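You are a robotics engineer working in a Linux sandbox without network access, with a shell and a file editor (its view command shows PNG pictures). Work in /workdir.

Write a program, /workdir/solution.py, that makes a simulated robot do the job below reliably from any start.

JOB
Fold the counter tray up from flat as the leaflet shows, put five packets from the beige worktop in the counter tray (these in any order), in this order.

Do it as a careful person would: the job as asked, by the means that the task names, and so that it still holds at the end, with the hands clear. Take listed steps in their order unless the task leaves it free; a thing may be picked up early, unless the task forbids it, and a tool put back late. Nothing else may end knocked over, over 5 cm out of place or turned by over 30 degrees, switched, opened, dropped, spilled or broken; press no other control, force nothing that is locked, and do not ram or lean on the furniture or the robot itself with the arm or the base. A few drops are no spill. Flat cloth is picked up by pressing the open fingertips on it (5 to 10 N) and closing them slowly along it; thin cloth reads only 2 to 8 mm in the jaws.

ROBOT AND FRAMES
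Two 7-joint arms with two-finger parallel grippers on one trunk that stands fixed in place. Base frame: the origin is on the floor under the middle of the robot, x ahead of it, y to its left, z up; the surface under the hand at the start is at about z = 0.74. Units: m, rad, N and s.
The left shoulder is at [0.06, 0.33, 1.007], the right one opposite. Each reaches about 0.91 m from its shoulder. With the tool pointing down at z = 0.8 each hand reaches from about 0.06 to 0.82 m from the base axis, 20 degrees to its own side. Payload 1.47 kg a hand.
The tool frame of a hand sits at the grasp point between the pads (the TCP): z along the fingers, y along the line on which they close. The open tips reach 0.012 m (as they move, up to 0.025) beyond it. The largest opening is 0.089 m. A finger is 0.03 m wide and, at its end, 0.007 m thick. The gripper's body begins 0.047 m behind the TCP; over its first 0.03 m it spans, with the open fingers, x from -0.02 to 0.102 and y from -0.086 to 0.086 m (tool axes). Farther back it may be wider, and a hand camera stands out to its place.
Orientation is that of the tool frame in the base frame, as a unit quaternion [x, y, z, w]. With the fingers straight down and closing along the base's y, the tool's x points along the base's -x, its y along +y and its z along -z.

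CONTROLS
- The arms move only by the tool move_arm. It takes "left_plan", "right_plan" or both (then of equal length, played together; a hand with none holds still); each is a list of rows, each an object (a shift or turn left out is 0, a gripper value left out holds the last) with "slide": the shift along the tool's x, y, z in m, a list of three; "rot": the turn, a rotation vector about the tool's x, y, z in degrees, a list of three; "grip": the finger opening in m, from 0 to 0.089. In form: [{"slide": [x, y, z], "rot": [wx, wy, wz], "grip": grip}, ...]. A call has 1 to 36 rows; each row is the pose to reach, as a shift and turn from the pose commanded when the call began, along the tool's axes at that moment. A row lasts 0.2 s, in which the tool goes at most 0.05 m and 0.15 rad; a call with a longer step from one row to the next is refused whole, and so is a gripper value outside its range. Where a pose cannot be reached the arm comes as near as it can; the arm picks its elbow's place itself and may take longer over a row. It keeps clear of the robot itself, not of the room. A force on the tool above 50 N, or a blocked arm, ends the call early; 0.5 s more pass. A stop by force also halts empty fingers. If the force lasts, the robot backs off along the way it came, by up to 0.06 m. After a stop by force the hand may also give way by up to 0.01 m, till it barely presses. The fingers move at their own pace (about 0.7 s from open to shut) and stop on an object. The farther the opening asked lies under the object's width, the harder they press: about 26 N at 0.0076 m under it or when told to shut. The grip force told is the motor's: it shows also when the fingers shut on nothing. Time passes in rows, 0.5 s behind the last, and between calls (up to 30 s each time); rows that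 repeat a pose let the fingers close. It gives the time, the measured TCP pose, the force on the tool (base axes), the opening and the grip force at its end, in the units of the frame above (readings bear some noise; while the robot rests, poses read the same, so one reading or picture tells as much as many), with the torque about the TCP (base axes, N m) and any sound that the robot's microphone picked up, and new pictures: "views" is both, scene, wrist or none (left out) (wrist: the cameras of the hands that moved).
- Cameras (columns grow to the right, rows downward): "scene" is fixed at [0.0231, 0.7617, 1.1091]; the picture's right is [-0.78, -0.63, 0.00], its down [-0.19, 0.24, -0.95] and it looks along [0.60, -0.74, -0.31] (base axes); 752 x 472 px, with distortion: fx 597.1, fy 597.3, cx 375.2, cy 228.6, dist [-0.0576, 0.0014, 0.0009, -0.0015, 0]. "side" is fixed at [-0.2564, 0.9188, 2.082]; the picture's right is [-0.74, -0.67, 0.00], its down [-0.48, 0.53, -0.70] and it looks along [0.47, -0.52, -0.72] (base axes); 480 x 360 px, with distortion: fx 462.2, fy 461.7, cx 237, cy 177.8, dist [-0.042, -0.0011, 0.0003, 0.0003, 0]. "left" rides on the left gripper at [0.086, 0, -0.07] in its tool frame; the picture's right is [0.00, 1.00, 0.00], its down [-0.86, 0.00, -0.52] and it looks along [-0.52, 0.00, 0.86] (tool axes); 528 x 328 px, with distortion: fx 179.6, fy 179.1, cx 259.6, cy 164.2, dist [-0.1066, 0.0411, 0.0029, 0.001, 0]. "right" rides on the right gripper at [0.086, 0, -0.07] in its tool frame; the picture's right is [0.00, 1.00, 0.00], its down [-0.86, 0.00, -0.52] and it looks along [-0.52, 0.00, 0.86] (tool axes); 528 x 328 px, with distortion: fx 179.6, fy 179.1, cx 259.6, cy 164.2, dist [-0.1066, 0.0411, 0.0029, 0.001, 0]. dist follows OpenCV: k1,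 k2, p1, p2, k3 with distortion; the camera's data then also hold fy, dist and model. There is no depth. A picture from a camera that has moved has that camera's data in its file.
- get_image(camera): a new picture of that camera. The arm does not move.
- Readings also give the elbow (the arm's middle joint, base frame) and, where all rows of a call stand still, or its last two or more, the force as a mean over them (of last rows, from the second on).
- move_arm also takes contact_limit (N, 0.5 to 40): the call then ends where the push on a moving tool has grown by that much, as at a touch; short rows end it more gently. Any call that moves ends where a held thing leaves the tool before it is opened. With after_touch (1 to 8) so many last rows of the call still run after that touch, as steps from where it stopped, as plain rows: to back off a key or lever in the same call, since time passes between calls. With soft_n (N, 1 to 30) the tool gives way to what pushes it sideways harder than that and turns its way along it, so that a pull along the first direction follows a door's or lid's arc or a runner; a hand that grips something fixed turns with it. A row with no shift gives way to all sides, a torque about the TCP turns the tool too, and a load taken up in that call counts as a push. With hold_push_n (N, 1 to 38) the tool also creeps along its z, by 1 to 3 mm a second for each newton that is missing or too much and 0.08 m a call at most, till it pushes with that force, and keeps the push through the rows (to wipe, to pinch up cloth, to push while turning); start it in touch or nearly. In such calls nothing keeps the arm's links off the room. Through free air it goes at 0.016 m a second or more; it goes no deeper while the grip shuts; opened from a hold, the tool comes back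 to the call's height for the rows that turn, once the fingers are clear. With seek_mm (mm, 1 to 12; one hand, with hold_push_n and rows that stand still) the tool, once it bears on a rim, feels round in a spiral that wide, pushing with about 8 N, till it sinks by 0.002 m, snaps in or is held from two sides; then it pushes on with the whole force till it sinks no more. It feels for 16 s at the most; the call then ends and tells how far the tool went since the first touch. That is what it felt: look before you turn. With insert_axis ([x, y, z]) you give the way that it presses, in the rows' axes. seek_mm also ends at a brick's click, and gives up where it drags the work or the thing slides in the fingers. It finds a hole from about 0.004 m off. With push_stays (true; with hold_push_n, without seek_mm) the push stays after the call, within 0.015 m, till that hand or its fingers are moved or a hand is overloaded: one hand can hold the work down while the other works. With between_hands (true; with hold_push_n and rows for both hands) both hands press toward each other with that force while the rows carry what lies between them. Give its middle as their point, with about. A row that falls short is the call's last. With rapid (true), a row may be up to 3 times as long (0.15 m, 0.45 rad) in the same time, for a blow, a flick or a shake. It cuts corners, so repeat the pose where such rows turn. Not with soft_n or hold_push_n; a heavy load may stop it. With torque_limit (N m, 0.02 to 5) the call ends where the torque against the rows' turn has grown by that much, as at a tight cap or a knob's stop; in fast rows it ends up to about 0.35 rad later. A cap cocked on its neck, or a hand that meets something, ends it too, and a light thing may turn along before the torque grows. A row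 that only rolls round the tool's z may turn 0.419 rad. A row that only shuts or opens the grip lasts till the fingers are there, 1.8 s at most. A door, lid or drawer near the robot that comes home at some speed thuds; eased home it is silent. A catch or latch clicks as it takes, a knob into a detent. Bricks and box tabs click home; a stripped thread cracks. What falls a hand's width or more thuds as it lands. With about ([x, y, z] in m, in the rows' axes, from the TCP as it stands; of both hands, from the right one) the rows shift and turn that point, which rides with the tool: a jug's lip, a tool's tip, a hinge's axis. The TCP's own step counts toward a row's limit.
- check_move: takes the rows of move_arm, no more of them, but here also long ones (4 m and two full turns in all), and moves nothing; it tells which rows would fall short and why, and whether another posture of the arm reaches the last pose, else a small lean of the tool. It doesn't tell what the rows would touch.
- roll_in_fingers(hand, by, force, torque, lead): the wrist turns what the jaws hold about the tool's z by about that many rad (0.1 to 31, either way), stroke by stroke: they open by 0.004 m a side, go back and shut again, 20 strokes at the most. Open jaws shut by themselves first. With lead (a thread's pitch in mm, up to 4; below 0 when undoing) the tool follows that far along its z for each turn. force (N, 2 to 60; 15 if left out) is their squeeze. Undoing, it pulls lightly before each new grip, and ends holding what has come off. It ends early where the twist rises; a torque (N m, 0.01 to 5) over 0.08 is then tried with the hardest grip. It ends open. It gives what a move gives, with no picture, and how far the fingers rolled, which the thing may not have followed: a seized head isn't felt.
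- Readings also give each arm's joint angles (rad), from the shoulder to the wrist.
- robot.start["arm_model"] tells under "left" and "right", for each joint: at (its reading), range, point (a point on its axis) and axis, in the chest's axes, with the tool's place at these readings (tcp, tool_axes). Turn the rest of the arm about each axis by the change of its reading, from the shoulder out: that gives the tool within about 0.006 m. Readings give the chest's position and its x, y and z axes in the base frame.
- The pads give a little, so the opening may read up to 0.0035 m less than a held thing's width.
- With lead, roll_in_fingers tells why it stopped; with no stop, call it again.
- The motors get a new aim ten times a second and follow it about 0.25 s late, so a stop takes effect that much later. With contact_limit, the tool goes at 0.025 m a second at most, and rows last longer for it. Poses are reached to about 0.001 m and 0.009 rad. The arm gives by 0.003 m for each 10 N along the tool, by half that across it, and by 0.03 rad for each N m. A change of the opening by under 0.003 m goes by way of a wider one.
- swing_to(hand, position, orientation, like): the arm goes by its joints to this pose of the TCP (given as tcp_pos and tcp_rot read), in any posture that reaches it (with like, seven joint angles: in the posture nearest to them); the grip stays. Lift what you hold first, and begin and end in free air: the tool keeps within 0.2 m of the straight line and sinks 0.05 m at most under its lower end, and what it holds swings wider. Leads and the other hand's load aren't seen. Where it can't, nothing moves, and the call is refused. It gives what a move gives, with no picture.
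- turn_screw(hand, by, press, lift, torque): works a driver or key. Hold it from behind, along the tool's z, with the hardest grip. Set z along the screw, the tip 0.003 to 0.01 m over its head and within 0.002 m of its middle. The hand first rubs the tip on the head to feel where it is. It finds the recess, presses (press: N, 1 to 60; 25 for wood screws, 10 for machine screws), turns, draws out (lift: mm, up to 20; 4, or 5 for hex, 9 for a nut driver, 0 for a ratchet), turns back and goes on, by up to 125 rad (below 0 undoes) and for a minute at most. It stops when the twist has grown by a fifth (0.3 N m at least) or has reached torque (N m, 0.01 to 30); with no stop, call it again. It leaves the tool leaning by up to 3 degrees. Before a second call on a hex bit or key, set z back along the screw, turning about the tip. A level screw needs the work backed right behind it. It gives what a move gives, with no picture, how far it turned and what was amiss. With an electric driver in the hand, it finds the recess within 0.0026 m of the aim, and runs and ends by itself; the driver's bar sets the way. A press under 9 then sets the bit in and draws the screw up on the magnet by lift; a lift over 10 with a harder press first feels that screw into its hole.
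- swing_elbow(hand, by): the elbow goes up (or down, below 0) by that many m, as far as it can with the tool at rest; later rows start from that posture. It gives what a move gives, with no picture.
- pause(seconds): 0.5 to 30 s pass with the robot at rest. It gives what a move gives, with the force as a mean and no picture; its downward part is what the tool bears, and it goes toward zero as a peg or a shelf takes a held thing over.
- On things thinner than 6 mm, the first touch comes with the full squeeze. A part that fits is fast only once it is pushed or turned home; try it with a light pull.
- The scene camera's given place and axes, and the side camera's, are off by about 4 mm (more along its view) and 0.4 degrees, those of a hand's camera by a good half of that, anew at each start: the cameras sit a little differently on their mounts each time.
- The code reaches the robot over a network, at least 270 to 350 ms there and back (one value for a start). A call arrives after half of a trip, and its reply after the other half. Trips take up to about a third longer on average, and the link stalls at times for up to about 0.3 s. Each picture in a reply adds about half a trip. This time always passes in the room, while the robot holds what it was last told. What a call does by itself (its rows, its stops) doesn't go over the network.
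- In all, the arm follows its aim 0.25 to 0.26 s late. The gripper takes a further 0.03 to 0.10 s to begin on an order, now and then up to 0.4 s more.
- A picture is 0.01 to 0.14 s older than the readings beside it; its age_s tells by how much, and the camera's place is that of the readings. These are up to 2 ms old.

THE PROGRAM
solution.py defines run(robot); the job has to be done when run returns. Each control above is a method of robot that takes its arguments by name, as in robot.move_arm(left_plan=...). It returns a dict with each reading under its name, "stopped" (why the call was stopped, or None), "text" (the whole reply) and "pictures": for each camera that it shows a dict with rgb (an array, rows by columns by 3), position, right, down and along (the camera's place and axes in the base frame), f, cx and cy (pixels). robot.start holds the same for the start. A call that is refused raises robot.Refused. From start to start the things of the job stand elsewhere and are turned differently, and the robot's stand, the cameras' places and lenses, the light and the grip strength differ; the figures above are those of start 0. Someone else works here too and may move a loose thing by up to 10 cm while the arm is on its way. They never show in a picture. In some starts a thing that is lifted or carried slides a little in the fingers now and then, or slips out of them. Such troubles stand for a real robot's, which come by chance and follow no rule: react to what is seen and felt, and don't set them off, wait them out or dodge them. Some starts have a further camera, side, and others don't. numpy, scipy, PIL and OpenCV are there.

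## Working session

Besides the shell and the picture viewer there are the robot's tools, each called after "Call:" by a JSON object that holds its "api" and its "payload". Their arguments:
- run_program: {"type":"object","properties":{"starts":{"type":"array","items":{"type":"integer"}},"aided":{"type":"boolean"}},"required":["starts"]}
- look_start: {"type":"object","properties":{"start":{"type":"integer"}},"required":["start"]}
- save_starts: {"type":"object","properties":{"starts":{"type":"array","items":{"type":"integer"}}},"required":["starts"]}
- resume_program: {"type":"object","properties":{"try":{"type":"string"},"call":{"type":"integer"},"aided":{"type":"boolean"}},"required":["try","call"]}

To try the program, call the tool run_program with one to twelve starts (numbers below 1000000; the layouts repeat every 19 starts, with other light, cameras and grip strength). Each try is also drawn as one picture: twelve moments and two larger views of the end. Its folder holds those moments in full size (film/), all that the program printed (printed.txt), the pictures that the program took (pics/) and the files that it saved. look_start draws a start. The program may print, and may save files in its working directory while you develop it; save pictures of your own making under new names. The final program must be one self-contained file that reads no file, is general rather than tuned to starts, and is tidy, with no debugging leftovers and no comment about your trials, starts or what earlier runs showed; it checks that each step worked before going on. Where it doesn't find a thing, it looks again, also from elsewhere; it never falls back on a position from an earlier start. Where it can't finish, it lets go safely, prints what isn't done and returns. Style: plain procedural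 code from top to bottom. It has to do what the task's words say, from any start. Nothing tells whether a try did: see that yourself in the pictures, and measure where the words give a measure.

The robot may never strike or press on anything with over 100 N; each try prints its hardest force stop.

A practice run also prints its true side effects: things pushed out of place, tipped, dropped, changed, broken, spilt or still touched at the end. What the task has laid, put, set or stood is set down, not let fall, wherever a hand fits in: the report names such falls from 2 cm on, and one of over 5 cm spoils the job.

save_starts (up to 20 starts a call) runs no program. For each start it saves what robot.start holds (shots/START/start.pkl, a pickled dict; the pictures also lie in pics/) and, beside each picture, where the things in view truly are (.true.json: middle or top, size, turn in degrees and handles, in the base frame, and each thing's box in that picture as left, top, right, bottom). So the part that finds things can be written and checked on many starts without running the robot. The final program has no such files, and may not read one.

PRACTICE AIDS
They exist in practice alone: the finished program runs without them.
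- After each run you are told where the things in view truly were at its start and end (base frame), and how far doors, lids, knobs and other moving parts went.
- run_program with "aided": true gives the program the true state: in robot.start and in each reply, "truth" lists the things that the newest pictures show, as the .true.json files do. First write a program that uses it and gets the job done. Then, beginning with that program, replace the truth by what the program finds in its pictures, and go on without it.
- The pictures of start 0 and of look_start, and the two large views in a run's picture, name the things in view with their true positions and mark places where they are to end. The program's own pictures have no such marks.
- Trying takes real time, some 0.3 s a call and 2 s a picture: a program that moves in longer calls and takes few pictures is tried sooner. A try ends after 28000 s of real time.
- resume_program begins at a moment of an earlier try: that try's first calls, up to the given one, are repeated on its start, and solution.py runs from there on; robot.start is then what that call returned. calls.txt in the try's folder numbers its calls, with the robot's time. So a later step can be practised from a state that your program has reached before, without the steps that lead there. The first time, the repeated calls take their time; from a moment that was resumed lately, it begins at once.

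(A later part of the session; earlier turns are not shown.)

```bash
cd /workdir && cat src/3_motion.py src/4_survey.py
```

```text
# ---------------------------------------------------------------- moving

def measured(hand):
    reply = state["reply"]
    rotation = Rotation.from_quat(reply[hand + "_tcp_rot"]).as_matrix()
    return np.array(reply[hand + "_tcp_pos"]), rotation, reply[hand + "_finger_gap"]


def force_on(hand):
    return np.array(state["reply"][hand + "_contact_force"])


def tip_length(opening):
    """How far the fingertips reach beyond the TCP."""
    return np.sqrt(0.0549 ** 2 - (opening / 2 - 0.0093) ** 2) - 0.0297


def pointing_down(camera):
    """The tool with its fingers straight down and its camera on that side."""
    x = unit([camera[0], camera[1], 0])
    return np.column_stack([x, np.cross(-UP, x), -UP])


def leaning(way, degrees):
    """The turn that tips the wrist that way."""
    return turn(np.cross(UP, way), degrees)


def tips_at(point, rotation, opening=0.0):
    """The pose with that point midway between the fingertips."""
    return point - rotation[:, 2] * tip_length(opening), rotation, opening


def pad_at(point, rotation, opening, way):
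    """The pose in which the pad of the finger that is farther that way ends at the point."""
    return tips_at(point - rotation[:, 1] * np.sign(rotation[:, 1] @ way) * opening / 2, rotation, opening)


def raised(pose, height):
    return pose[0] + UP * height, pose[1], pose[2]


def opened(pose, opening):
    return pose[0], pose[1], opening


def stretch(hand, pose):
    """How far the wrist is from the shoulder."""
    return np.linalg.norm(pose[0] - WRIST * pose[1][:, 2] - SHOULDER * (1, SIDE[hand], 1), axis=-1)


def within_reach(hand, pose):
    """The pose, drawn toward the shoulder as far as the arm needs."""
    home = unit((SHOULDER * (1, SIDE[hand], 1) - pose[0]) * (1, 1, 0))
    return pose[0] + home * 1.1 * max(stretch(hand, pose) - REACH + 0.02, 0), pose[1], pose[2]


def jacobian(hand):
    model = state["robot"].start["arm_model"][hand]
    rotation, shift, points, joint_axes = np.eye(3), np.zeros(3), [], []
    for point, axis, at, now in zip(model["point"], model["axis"], model["at"], state["reply"][hand + "_joint angles"]):
        points.append(rotation @ point + shift)
        joint_axes.append(unit(rotation @ axis))
        joint = Rotation.from_rotvec(joint_axes[-1] * (now - at)).as_matrix()
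        rotation, shift = joint @ rotation, joint @ (shift - points[-1]) + points[-1]
    return np.vstack([np.cross(joint_axes, rotation @ model["tcp"] + shift - points).T, np.transpose(joint_axes)])


def braced(hand, pose, force, at=None, torque=np.zeros(3)):
    """The pose to ask for so that the yielding arm stands at pose while the force acts on it at that point."""
    J = jacobian(hand)
    torque = torque if at is None else np.cross(at - pose[0], force)
    give = J @ (JOINT_GIVE * (J.T @ np.r_[force, torque]))
    return pose[0] - give[:3], Rotation.from_rotvec(-give[3:]).as_matrix() @ pose[1], pose[2]


def angle_between(a, b):
    return Rotation.from_matrix(a[1].T @ b[1]).magnitude()


def between(a, b, share):
    rotation = Rotation.from_rotvec(Rotation.from_matrix(a[1].T @ b[1]).as_rotvec() * share).as_matrix()
    return a[0] + share * (b[0] - a[0]), a[1] @ rotation, a[2] + share * (b[2] - a[2])


def short_rows(goals, step):
    """The way from the hands' aims through the goals, cut into rows that the arms accept."""
    rows = []
    for a, b in zip([state["aim"]] + goals, goals):
        count = max(max(np.linalg.norm(b[hand][0] - a[hand][0]) / step, angle_between(a[hand], b[hand]) / 0.14) for hand in b)
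        count = max(int(np.ceil(count - 1e-6)), 1)
        rows += [{hand: between(a[hand], b[hand], (i + 1) / count) for hand in b} for i in range(count)]
    return rows


def plan_for(hand, rows):
    position, rotation, opening = state["aim"][hand]
    plan = []
    for goal in (row[hand] for row in rows):
        plan.append({"slide": (rotation.T @ (goal[0] - position)).tolist(),
                     "rot": Rotation.from_matrix(rotation.T @ goal[1]).as_rotvec(degrees=True).tolist()})
        if abs(goal[2] - opening) > 1e-6:
            plan[-1]["grip"] = opening = float(np.clip(goal[2], 0, 0.089))
    return plan


def take_reply(reply):
    state["reply"] = reply
    state["clicks"] += str(reply.get("heard")).count("click")


def move(ways, step=0.04, **options):
    """Take each hand through its list of poses, both in step. False if a touch or the loss of a load broke in."""
    count = max(len(way) for way in ways.values())
    rows = [{hand: way[min(i, len(way) - 1)] for hand, way in ways.items()} for i in range(count)]
    kept, short = True, False
    while rows:
        rows = short_rows(rows, step)
        done = min(len(rows), 36)
        plans = {hand + "_plan": plan_for(hand, rows[:done]) for hand in ways}
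        try:
            take_reply(state["robot"].move_arm(views="none", **plans, **options))
        except state["robot"].Refused as refusal:
            raise Failed(f"a move was refused ({refusal})")
        stopped = state["reply"]["stopped"]
        if stopped:
            done = int((re.findall(r"row (\d+)", stopped) + [done])[0])
        misses = []
        for hand in ways:
            asked = rows[done - 1][hand]
            felt = braced(hand, measured(hand), force_on(hand), torque=state["reply"][hand + "_torque"])
            misses.append(max(np.linalg.norm(felt[0] - asked[0]), angle_between(felt, asked) / 10))
            astray = misses[-1] > 0.003 and np.linalg.norm(force_on(hand)) < 2.5
            state["aim"][hand] = opened(felt, asked[2]) if stopped or astray or "hold_push_n" in options else asked
        if stopped and "as much as was asked" in stopped:
            return False
        if stopped and "left the tool" not in stopped:
            raise Failed(stopped)
        again, short = short, done == len(rows) and max(misses) > 0.01 and "out of reach" in state["reply"]["text"]
        if short and again:
            raise Failed("a pose was out of reach")
        kept = kept and not stopped
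        rows = rows[done:] or (rows[-1:] if stopped or short else [])
    return kept


def wait(seconds):
    for _ in range(int(np.ceil(seconds / 30))):
        take_reply(state["robot"].pause(seconds=min(seconds, 30)))


def heading_of(hand, rotation):
    """Where the camera stands: 0 is away from the robot, 90 toward the other hand. The wrist turns from -140 to 220."""
    return (140 - SIDE[hand] * np.degrees(np.arctan2(rotation[1, 0], rotation[0, 0]))) % 360 - 140


def wound_heading(hand):
    """The hand's heading now, with the whole turns that its last joint tells of."""
    heading = heading_of(hand, measured(hand)[1])
    return heading - 360 * round((heading + np.degrees(state["reply"][hand + "_joint angles"][6])) / 360)


def travel(goals, height=CRUISE):
    """Take the hands up, over everything on the worktop and down to their goals."""
    ways = {}
    for hand, goal in goals.items():
        now = opened(measured(hand), state["aim"][hand][2])
        a, b = (raised(pose, max(state["table"] + height - pose[0][2], 0)) for pose in (now, goal))
        if np.linalg.norm((goal[0] - now[0])[:2]) < 0.02 and angle_between(now, goal) < 0.2:
            a = b = now
        spin = SIDE[hand] * (wound_heading(hand) - heading_of(hand, goal[1]))
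        rest = Rotation.from_matrix(goal[1] @ (turn(UP, spin) @ now[1]).T).as_rotvec()
        shares = np.linspace(0, 1, 4) if a is not now or abs(spin) > 90 else []
        ways[hand] = [now] * 2 * int(np.linalg.norm(force_on(hand)) > 4)
        ways[hand] += [(a[0] + t * (b[0] - a[0]), Rotation.from_rotvec(rest * t).as_matrix() @ turn(UP, spin * t) @ now[1],
                        now[2] + t * (goal[2] - now[2])) for t in shares] + [goal]
    kept = move(ways)
    if any(np.linalg.norm(state["aim"][hand][0] - goal[0]) > 1e-6 for hand, goal in goals.items()):
        kept = move({hand: [goal] for hand, goal in goals.items()}) and kept
    return kept


def lower(goals):
    """Take the hands down slowly to goals where they should meet nothing."""
    if not move({hand: [goal] for hand, goal in goals.items()}, 0.01, contact_limit=6):
        raise Failed("something was in the hand's way")


def feel_down(poses):
    """Lower the hands to poses in which they should just touch. Gives how much higher each one does."""
    heights, found = dict.fromkeys(poses, 0.003), {}
    while len(found) < len(poses):
        move({hand: [raised(pose, found.get(hand, heights[hand]))] for hand, pose in poses.items()}, 0.01)
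        for hand in set(poses) - set(found):
            if force_on(hand)[2] > 2.5:
                found[hand] = heights[hand] + force_on(hand)[2] / STIFFNESS
            elif heights[hand] < -0.008:
                raise Failed("the fingers felt nothing under them")
            heights[hand] -= 0.0015
    return found

# ---------------------------------------------------------------- finding the things

MAP_STEP = 0.005
WORKTOP = (0.58, 0), (0.34, 0.68)
STANDS = (0, 0.23, 0.2), (0.08, 0.34, 0.2), (0.06, 0.2, 0.28)
# Boxes round the tray's middle as half sizes (u, v): what the flat blank covers, and what the folding hands need.
BLANK = (FLAP_EDGE + 0.004, HALF_WIDTH), (EAR_HINGE + EAR, HALF_WIDTH + WALL)
FLANKS = ((0.305, 0.02),)
WORKSPACE = (0.325, 0.028), (0.275, 0.085), (0.24, 0.155), (0.05, 0.2)


def look(hands=HANDS):
    return [make_view(hand, state["robot"].get_image(camera=hand)["pictures"][hand]) for hand in hands]


def look_around(ahead, apart, height):
    """Pictures of the worktop to all sides, from two points that are that far ahead of the tray and to its sides."""
    x, y = np.clip(state["tray"][0] - 0.03, 0.42, 0.52) + ahead, np.clip(state["tray"][1], -0.1, 0.1)
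    views = []
    for camera in (150, 75, 0, -90):
        travel({hand: (np.array([x, y + side * apart, state["table"] + height]), pointing_down(heading_2d(-side * camera)), PAD_OPENING)
                for hand, side in SIDE.items()})
        views += look()
    return views


def map_worktop(views):
    """Note how far each spot of the worktop is from its edge, and from what stands at its back."""
    grid = worktop_grid(MAP_STEP)
    bare = np.max([sample(view["ground"], project(view, grid)) for view in views], axis=0) > 0.5
    labels = ndimage.label(ndimage.binary_opening(bare, iterations=2))[0]
    covered = clearance(state["tray"], grid, BLANK) < 0.01
    bare = np.isin(labels, labels[ndimage.binary_dilation(covered, iterations=2)]) & (labels > 0)
    top = np.zeros(bare.shape, np.uint8)
    cv2.fillConvexPoly(top, cv2.convexHull(np.argwhere(bare)[:, ::-1].astype(np.int32)), 1)
    for packet in state["packets"]:
        covered |= clearance(packet, grid, PACKET_BOX) < 0.025
    free = ndimage.binary_fill_holes(ndimage.binary_closing(bare | covered)) & (top > 0)
    state["to_edge"] = ndimage.distance_transform_edt(top) * MAP_STEP
    state["to_back"] = ndimage.distance_transform_edt(free | (grid[..., 0] < state["tray"][0] + 0.05)) * MAP_STEP


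def room(name, points):
    cells = (points[..., :2] - worktop_grid(MAP_STEP)[0, 0, :2]) / MAP_STEP
    return ndimage.map_coordinates(state[name], np.moveaxis(cells, -1, 0), order=1)


def survey():
    """Find the flat tray, the errors of the cameras' mounts, the packets and the free worktop."""
    first = [make_view(hand, state["robot"].start["pictures"][hand]) for hand in HANDS]
    state["tray"] = search_tray(first, (0.58, 0, 0), (0.2, 0.3, 1.5))
    for i, stand in enumerate(STANDS):
        views = look_around(*stand)
        state["tray"] = search_tray(views, state["tray"], (0.14 + 0.08 * i, 0.14 + 0.08 * i, 0.5 + 0.5 * i))
        state["packets"] = find_packets(views, *WORKTOP, PACKET_COUNT)
        found = fit_tray(views, state["tray"], mounts=True)
        if found:
            state["tray"] = found[0]
            state["packets"] = find_packets(views, *WORKTOP, PACKET_COUNT)
            if len(state["packets"]) == PACKET_COUNT or stand == STANDS[-1]:
                return map_worktop(views)
    raise Failed("the flat tray was not found")


def lookout(hand, height=0.17, along=0.17, across=0.0):
    """A pose over the hand's end of the tray from which its camera sees all of it."""
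    c, u, v = axes(state["tray"])
    point = c + (u * along + v * across) * SIDE[hand] + UP * height
    return within_reach(hand, (point, pointing_down(u * SIDE[hand]), PAD_OPENING))


def look_inside():
    """Find the packets in the tray from right above it."""
    c, u, v = axes(state["tray"])
    travel({hand: within_reach(hand, (c + u * side * 0.125 - v * 0.04 + UP * 0.14, pointing_down(v), PAD_OPENING))
            for hand, side in SIDE.items()})
    state["inside"] = find_inside(look())


def locate_tray(free=()):
    """Find the tray anew, with the angles of its raised walls and of the creases named in free."""
    free = sorted({*free, *[("wall", side) for side in (1, -1) if state["folds"]["wall", side] > 5]}, reverse=True)
    believed = state["folds"]
    for i, height in enumerate((0.17, 0.22, 0.27)):
        travel({hand: lookout(hand, height, across=np.copysign(0.06, state["tray"][2]) * (-1) ** i) for hand in HANDS})
        views = look()
        state["folds"] = dict(believed)
        place = search_tray(views, state["tray"], (0.14 + 0.04 * i, 0.14 + 0.04 * i, 0.6 + 0.4 * i))
        for _ in range(2):
            place, *_ = fit_outline(views, lambda x: tray_parts(x, state["folds"]), place, (0.02, 0.02, 0.1), packet_parts(state["packets"]))
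            scan_folds(views, place, free)
        found = fit_tray(views, place, free)
        if found:
            state["tray"] = found[0]
            state["folds"].update(found[1])
            return
    state["folds"] = believed
    raise Failed("the tray was not found")


def confirm_tray(hands):
    """Look once more just before a touch, and follow a small shift of the tray."""
    found = fit_tray(look(hands), state["tray"])
    if not found or np.abs((found[0] - state["tray"]) * (1, 1, 0.15)).max() > 0.015:
        raise Failed("the tray was not where it had been seen")
    state["tray"] = found[0]


def is_locked(end):
    return state["tabs"][end] >= 2


def take_stock():
    """Find the tray, the angles of its creases and every packet anew."""
    locate_tray([name for name in state["folds"] if name[0] == "wall" or not is_locked(name[-1])])
    if is_locked(1) and is_locked(-1):
        look_inside()
    missing = PACKET_COUNT - len(state["inside"])
    state["packets"] = []
    for stand in STANDS:
        if len(state["packets"]) < missing:
            found = find_packets(look_around(*stand), *WORKTOP, missing)
            state["packets"] += [a for a in found if all(np.linalg.norm((a - b)[:2]) > 0.03 for b in state["packets"])]
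    del state["packets"][missing:]
```

```bash
cd /workdir && cat src/5_fold.py
```

```text
# ---------------------------------------------------------------- folding

PAD_OPENING, NARROW, HOLD, SPRUNG = 0.056, 0.03, 13, 55.0
# A pry, stage by stage: the panel's angle, the hand's added lean (degrees) and the squeeze (N).
WALL_PRY = ((0, -2, 22), (4, -5, 27), (8, -9, 31), (14, -14, 34), (22, -20, 37), (28, -20, 37), (35, -16, 33), (42, -10, 27), (48, -4, 22))
END_PRY = ((0, 0, 14), (5, -2, 16), (10, -4, 17), (15, -4, 17), (25, -4, 15), (35, -4, 13), (45, -4, 11))
# The bend of a long wall: its angle, the pad's overlap (m), the lean, the opening and the push on the pad (out, up).
BEND = np.array([(15, 0.011, 0, PAD_OPENING, 26, 4), (30, 0.012, -5, PAD_OPENING, 22, 4), (45, 0.014, -10, PAD_OPENING, 16, 5),
                 (65, 0.016, -10, PAD_OPENING, 12, 5), (100, 0.014, -10, NARROW, 11, 6), (130, 0.011, 14, NARROW, 10, 8),
                 (148, 0.011, 14, NARROW, 7, 11)])
# The roll of an end flap: the outer wall's angle, the inner wall's angle to it and the hand's lean (degrees).
ROLL = ((0, 14, 12), (2, 24, 20), (10, 28, 22), (20, 30, 25), (30, 33, 25), (40, 36, 25), (50, 39, 25),
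        (60, 43, 25), (70, 48, 25), (80, 54, 25), (88, 60, 26), (90, 70, 27))
# The tuck after it: the inner pad's gap to the end wall and its height, the outer pad's gap (m) and the lean (degrees).
TUCK = ((0.033, 0.071, 0.006, 25), (0.034, 0.06, 0.003, 20), (0.034, 0.048, 0.003, 10), (0.034, 0.04, 0.004, 0),
        (0.032, 0.026, 0.003, 0), (0.03, 0.008, 0, 0))


def pad_pose(hand, out, camera, at, lean, push=(0, 0), side=0, opening=PAD_OPENING, finger=1):
    """The pose with the outer finger's pad (or the inner one's: finger -1) ending at (out, up) from the tray's middle.

    The wrist leans outward by lean and toward the camera by side; the card pushes on the pad with (out, up) newtons.
    """
    point = axes(state["tray"])[0] + out * at[0] + UP * at[1]
    rotation = leaning(out, lean) @ leaning(camera, side) @ pointing_down(camera)
    return braced(hand, pad_at(point, rotation, opening, out * finger), out * push[0] + UP * push[1], point)


def on_panel(edge, angle, lean, overlap, push=0):
    """Where a pad ends that bears on a panel with its edge at (out, up), and the force on it."""
    along = heading_2d(max(angle, 90 - lean))
    normal = np.array([along[1], -along[0]])
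    at = edge - along * overlap + normal * CARD / 2
    return (at[0], max(at[1], 0.001 + 0.007 * np.sin(np.radians(lean)))), lean, normal * push


def hold_tray(hand):
    """Press the floor down with the shut fingertips, at the hand's own end."""
    c, u, _ = axes(state["tray"])
    point = c + u * SIDE[hand] * 0.1 + UP * CARD
    pose = tips_at(point, pointing_down(u * SIDE[hand]))
    travel({hand: raised(pose, 0.075)})
    confirm_tray([OTHER[hand]])
    lower({hand: raised(pose, 0.008)})
    move({hand: [raised(pose, 0.002), pose, braced(hand, pose, UP * HOLD * 0.6, point)]}, 0.005)
    for _ in range(4):
        if abs(HOLD - force_on(hand)[2]) > 1.5:
            move({hand: [braced(hand, state["aim"][hand], UP * (HOLD - force_on(hand)[2]), point)]})
    if force_on(hand)[2] < HOLD / 2:
        raise Failed("the holding hand did not reach the tray's floor")
    confirm_tray([OTHER[hand]])


def flap_angles(hand):
    return [state["folds"][crease, SIDE[hand]] for crease in FLAP]


def is_rolled(hand):
    return sum(flap_angles(hand)[1:]) > 85


def at_walls(hand):
    """The way out over the hand's long wall, the side for its camera, how far out the card ends, its lean and opening."""
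    _, u, v = axes(state["tray"])
    side = 1 if hand == state["back"] else -1
    cos, sin = heading_2d(min(state["folds"]["wall", side], 90))
    fingers = (18, NARROW) if state["folds"]["wall", side] > 70 else (4.5, PAD_OPENING)
    return v * side, u * SIDE[hand], HALF_WIDTH + (WALL + 0.001) * cos * (fingers[1] > NARROW) + CARD / 2 * sin, *fingers


def at_ends(hand):
    """The same for the hand's end."""
    _, u, v = axes(state["tray"])
    edge = flap_line(*flap_angles(hand))[:, 0].max()
    return u * SIDE[hand], v, edge + (CARD if is_rolled(hand) else -0.0005), 4.5, PAD_OPENING


def flank(at, side):
    """Set a pad down on the worktop just outside each of two opposite edges of the card.

    Gives a function for a hand's pose with its pad that far out and up from the edge, under that push and leaning more.
    """
    heights = dict.fromkeys(HANDS, 0.015 * np.sin(np.radians(max(-side, 0))))

    def pose(hand, out=0, up=0, push=(0, 0), more=0, wider=0):
        way, camera, edge, lean, opening = at(hand)
        return pad_pose(hand, way, camera, (edge + out - push[0] * PAD_GIVE, up + heights[hand]), lean + more, push, side, opening + wider)

    travel({hand: pose(hand, 0.008, 0.09) for hand in HANDS})
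    confirm_tray(HANDS)
    lower({hand: pose(hand, 0.008, 0.007) for hand in HANDS})
    for hand, height in feel_down({hand: pose(hand, 0.008) for hand in HANDS}).items():
        heights[hand] += height
    return pose


def pry(hand, at, side, stages):
    """Squeeze the card between two pads and raise one, so that the flat panel there bends up. False if the pad lost it."""
    def play(part, step, wider=0):
        move({hand: [pose(hand, *(WALL * heading_2d(angle) - (WALL, 0)), (squeeze, 0.1 * angle if angle else 4), lean, wider) for angle, lean, squeeze in part],
              OTHER[hand]: [pose(OTHER[hand], push=(squeeze, 10)) for _, _, squeeze in part]}, step)

    pose = flank(at, side)
    move({either: [pose(either, 0.008, 0, (0, 3)), pose(either, 0, 0, (2, 3))] for either in HANDS}, 0.004)
    play(stages[:1], 0.004)
    play(stages[1:] + stages[-1:] * 3, 0.04, 0.004)
    lifted = force_on(hand) @ at(hand)[0] > 3
    angle, lean, _ = stages[-1]
    play([(0.75 * angle, 0.6 * lean, 6), (0.5 * angle, 0.3 * lean, 0)], 0.04, 0.008)
    move({either: [pose(either, 0.005, 0.014, wider=0.012), pose(either, 0.009, 0.07, wider=0.024)] for either in HANDS})
    return lifted


def bend_wall(hand, side):
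    """One pad stops the card at its opposite edge. The other bends a long wall well past upright, as card springs back."""
    def sweep(angles, efforts, step, gap=0.0):
        ways = {hand: [], OTHER[hand]: []}
        for angle, effort in zip(angles, efforts):
            overlap, lean, opening, *push = (np.interp(angle, BEND[:, 0], column) for column in BEND.T[1:])
            at = on_panel((HALF_WIDTH + gap, CARD / 2) + WALL * heading_2d(angle), angle, lean, overlap)[0]
            ways[hand].append(pad_pose(hand, *at_walls(hand)[:2], at, lean, effort * np.array(push), 6, opening))
            ways[OTHER[hand]].append(pose(OTHER[hand], push=(min(effort, 1) * push[0], 5)))
        move(ways, step)

    start, top = state["folds"]["wall", side], BEND[-1, 0]
    pose = flank(at_walls, 6)
    sweep([start], [0], 0.008, 0.008)
    angles = np.linspace(start, top, 14)
    sweep(angles, np.minimum((angles - start) / 25, 1), 0.007)
    for effort in np.linspace(1.2, 2.4, 7):
        if np.linalg.norm(force_on(hand)) < 18:
            sweep([top], [effort], 0.04)
    wait(30)
    sweep(np.linspace(top, 78, 7)[1:], (0.4, 0.2, 0, 0, 0, 0), 0.04)
    move({hand: [raised(state["aim"][hand], 0.06)] * 2,
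          OTHER[hand]: [pose(OTHER[hand], 0.005, 0.014, wider=0.012), pose(OTHER[hand], 0.009, 0.07, wider=0.024)]})
    state["folds"].update({("wall", side): 90.0, ("ear", side, 1): -15.0, ("ear", side, -1): -15.0})
    locate_tray([("ear", side, 1), ("ear", side, -1)])


def fold_walls():
    """Pry each long wall off the worktop and bend it up. The far one is bent again if it has given way."""
    for side in (1, -1, 1):
        hand = state["back"] if side == 1 else OTHER[state["back"]]
        for _ in range(4):
            if state["folds"]["wall", side] < 25:
                pry(hand, at_walls, 6, WALL_PRY)
                locate_tray([("wall", side)])
        for _ in range(2):
            if 20 < state["folds"]["wall", side] < 83:
                bend_wall(hand, side)
        if state["folds"]["wall", side] < 78:
            raise Failed("a long wall did not stay up")


def fold_ears(hand):
    """One hand holds the floor down. The other's shut fingers sweep both ears of its end in, past square."""
    hold_tray(OTHER[hand])
    c, u, v = axes(state["tray"])
    ears, top = [("ear", side, SIDE[hand]) for side in (1, -1)], 152
    for side in (1, -1):
        end, out = u * SIDE[hand], v * side
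        crease = c + end * EAR_HINGE + out * (HALF_WIDTH + 0.03 * heading_2d(state["folds"]["wall", side])[0])

        def on_ear(angle, push=0.0, gap=0.0):
            cos, sin = heading_2d(angle)
            normal = end * sin + out * cos
            point = crease + (end * cos - out * sin) * 0.04 + UP * 0.018
            point = point + normal * (0.015 * abs(sin) + 0.009 * abs(cos) + CARD / 2 + gap)
            return braced(hand, tips_at(point, pointing_down(end)), normal * push, point)

        start = state["folds"]["ear", side, SIDE[hand]] - 10
        travel({hand: raised(on_ear(start, gap=0.012), 0.06)})
        lower({hand: on_ear(start, gap=0.012)})
        move({hand: [on_ear(angle, 2) for angle in np.linspace(start, top, 13)]})
        wait(5)
        move({hand: [on_ear(angle) for angle in np.linspace(top, 72, 6)] + [raised(on_ear(72), 0.085)]})
        state["folds"]["ear", side, SIDE[hand]] = 86.0
    locate_tray(ears)
    if min(state["folds"][ear] for ear in ears) < 45:
        raise Failed("an ear did not stay in")


def end_pose(hand, at, lean=0, push=(0, 0), **fingers):
    return pad_pose(hand, *at_ends(hand)[:2], at, lean, push, **fingers)


def roll_end(hand):
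    """Raise the hand's end flap and roll it over the ears. The inner finger takes it over from the outer one."""
    def on_flap(outer, inner, lean, **fingers):
        outer, inner = max(outer, flap_angles(hand)[0]), max(inner, sum(flap_angles(hand)[1:]))
        return end_pose(hand, *on_panel(flap_line(outer, inner / 2, inner / 2)[3], outer + inner, lean, 0.012, 5), **fingers)

    outside, height = at_ends(hand)[2] + 0.009, max(flap_line(*flap_angles(hand))[3, 1] - 0.012, 0.002)
    travel({hand: end_pose(hand, (outside, height + 0.06), 8)})
    lower({hand: end_pose(hand, (outside, height + 0.004), 8)})
    move({hand: [end_pose(hand, (outside, height), 8)]}, 0.004)
    move({hand: [on_flap(*stage) for stage in ROLL]}, 0.006)
    move({hand: [on_flap(*ROLL[-1], opening=opening) for opening in np.linspace(0.05, 0, 10)]})
    move({hand: [on_flap(*ROLL[-1][:2], 15, opening=opening, finger=-1) for opening in np.linspace(0.004, 0.058, 10)]})
    move({hand: [astride(hand, *stage) for stage in TUCK[:3]]}, 0.004)


def astride(hand, gap, height, spare=0.0, lean=0):
    """The pose with a finger on each side of the end wall: the inner one that gap from it, the outer one that spare."""
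    opening = (gap + 0.01 + spare) / np.cos(np.radians(lean))
    return end_pose(hand, (HALF_LENGTH - 0.0085 - gap, height), lean, opening=opening, finger=-1)


def lock_end(hand):
    """Pinch the end wall shut and draw its inner half down till the tabs stand in their slots."""
    move({OTHER[hand]: [raised(opened(measured(OTHER[hand]), 0), height) for height in (0.005, 0.08)]})
    move({hand: [astride(hand, *stage) for stage in TUCK[3:]]}, 0.004)
    low, high = astride(hand, 0, 0.006), astride(hand, 0, 0.015)
    move({hand: [astride(hand, gap, 0.006) for gap in np.linspace(0.024, 0, 5)] + [opened(low, 0)] * 2}, 0.004)
    for _ in range(5):
        if measured(hand)[2] > 4 * CARD:
            wait(2)
    move({hand: [opened(low, 0.018)] * 2 + [opened(high, 0.018)] + [opened(high, 0.004)] * 2}, 0.005)
    drawn = opened(raised(high, -0.008), 0.004)
    move({hand: [braced(hand, drawn, UP * 15)] * 4}, 0.002)
    move({hand: [drawn, opened(drawn, 0.03), opened(drawn, 0.03), raised(opened(drawn, 0.03), 0.08)]})


def press_end(hand):
    """Press on the top of the end wall with the shut fingertips, so that its tabs go home."""
    c, u, v = axes(state["tray"])
    top = tips_at(c + u * SIDE[hand] * (HALF_LENGTH - 0.006) + UP * 0.056, pointing_down(v))
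    travel({hand: raised(top, 0.03)})
    move({hand: [raised(top, 0.03)] * 3 + [raised(top, 0.008)]})
    with contextlib.suppress(Failed):
        move({hand: [top, braced(hand, top, UP * 20)]}, 0.003)
        move({hand: [state["aim"][hand]] * 12}, hold_push_n=26)
    move({hand: [top, raised(top, 0.03)]}, 0.01)


def gather_end(hand):
    """Take a rolled flap that has sprung open between the wide open fingers."""
    travel({hand: astride(hand, 0.034, 0.085, 0.044)})
    lower({hand: astride(hand, 0.034, 0.036, 0.044)})
    move({hand: [astride(hand, 0.05, 0.036, 0.008), astride(hand, 0.05, 0.036, 0.002)]}, 0.004)


def fold_end(hand):
    """One hand holds the floor down. The other rolls its end over and locks it: each of the two tabs has to click."""
    end, clicks = SIDE[hand], state["clicks"]
    if sum(flap_angles(hand)) < 8:
        if not pry(hand, at_ends, 0, END_PRY):
            raise Failed("an end flap stayed flat")
        state["folds"]["inner", end] = 12.0
        locate_tray()
    if not is_locked(end):
        hold_tray(OTHER[hand])
        try:
            if is_rolled(hand):
                gather_end(hand)
            else:
                roll_end(hand)
            lock_end(hand)
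            press_end(hand)
        except Failed:
            move({hand: [opened(measured(hand), 0.089)] * 2})
            raise
        finally:
            state["tabs"][end] += state["clicks"] - clicks
            state["folds"].update({(crease, end): 90.0 if is_locked(end) else SPRUNG for crease in FLAP})
    if not is_locked(end):
        raise Failed("the tabs did not click")
    state["folds"].update({("ear", side, end): 90.0 for side in (1, -1)})
    pressed, u, _ = axes(state["tray"])
    locate_tray()
    if abs((axes(state["tray"])[0] - pressed) @ u) > 0.004:
        press_end(hand)
        locate_tray()
```

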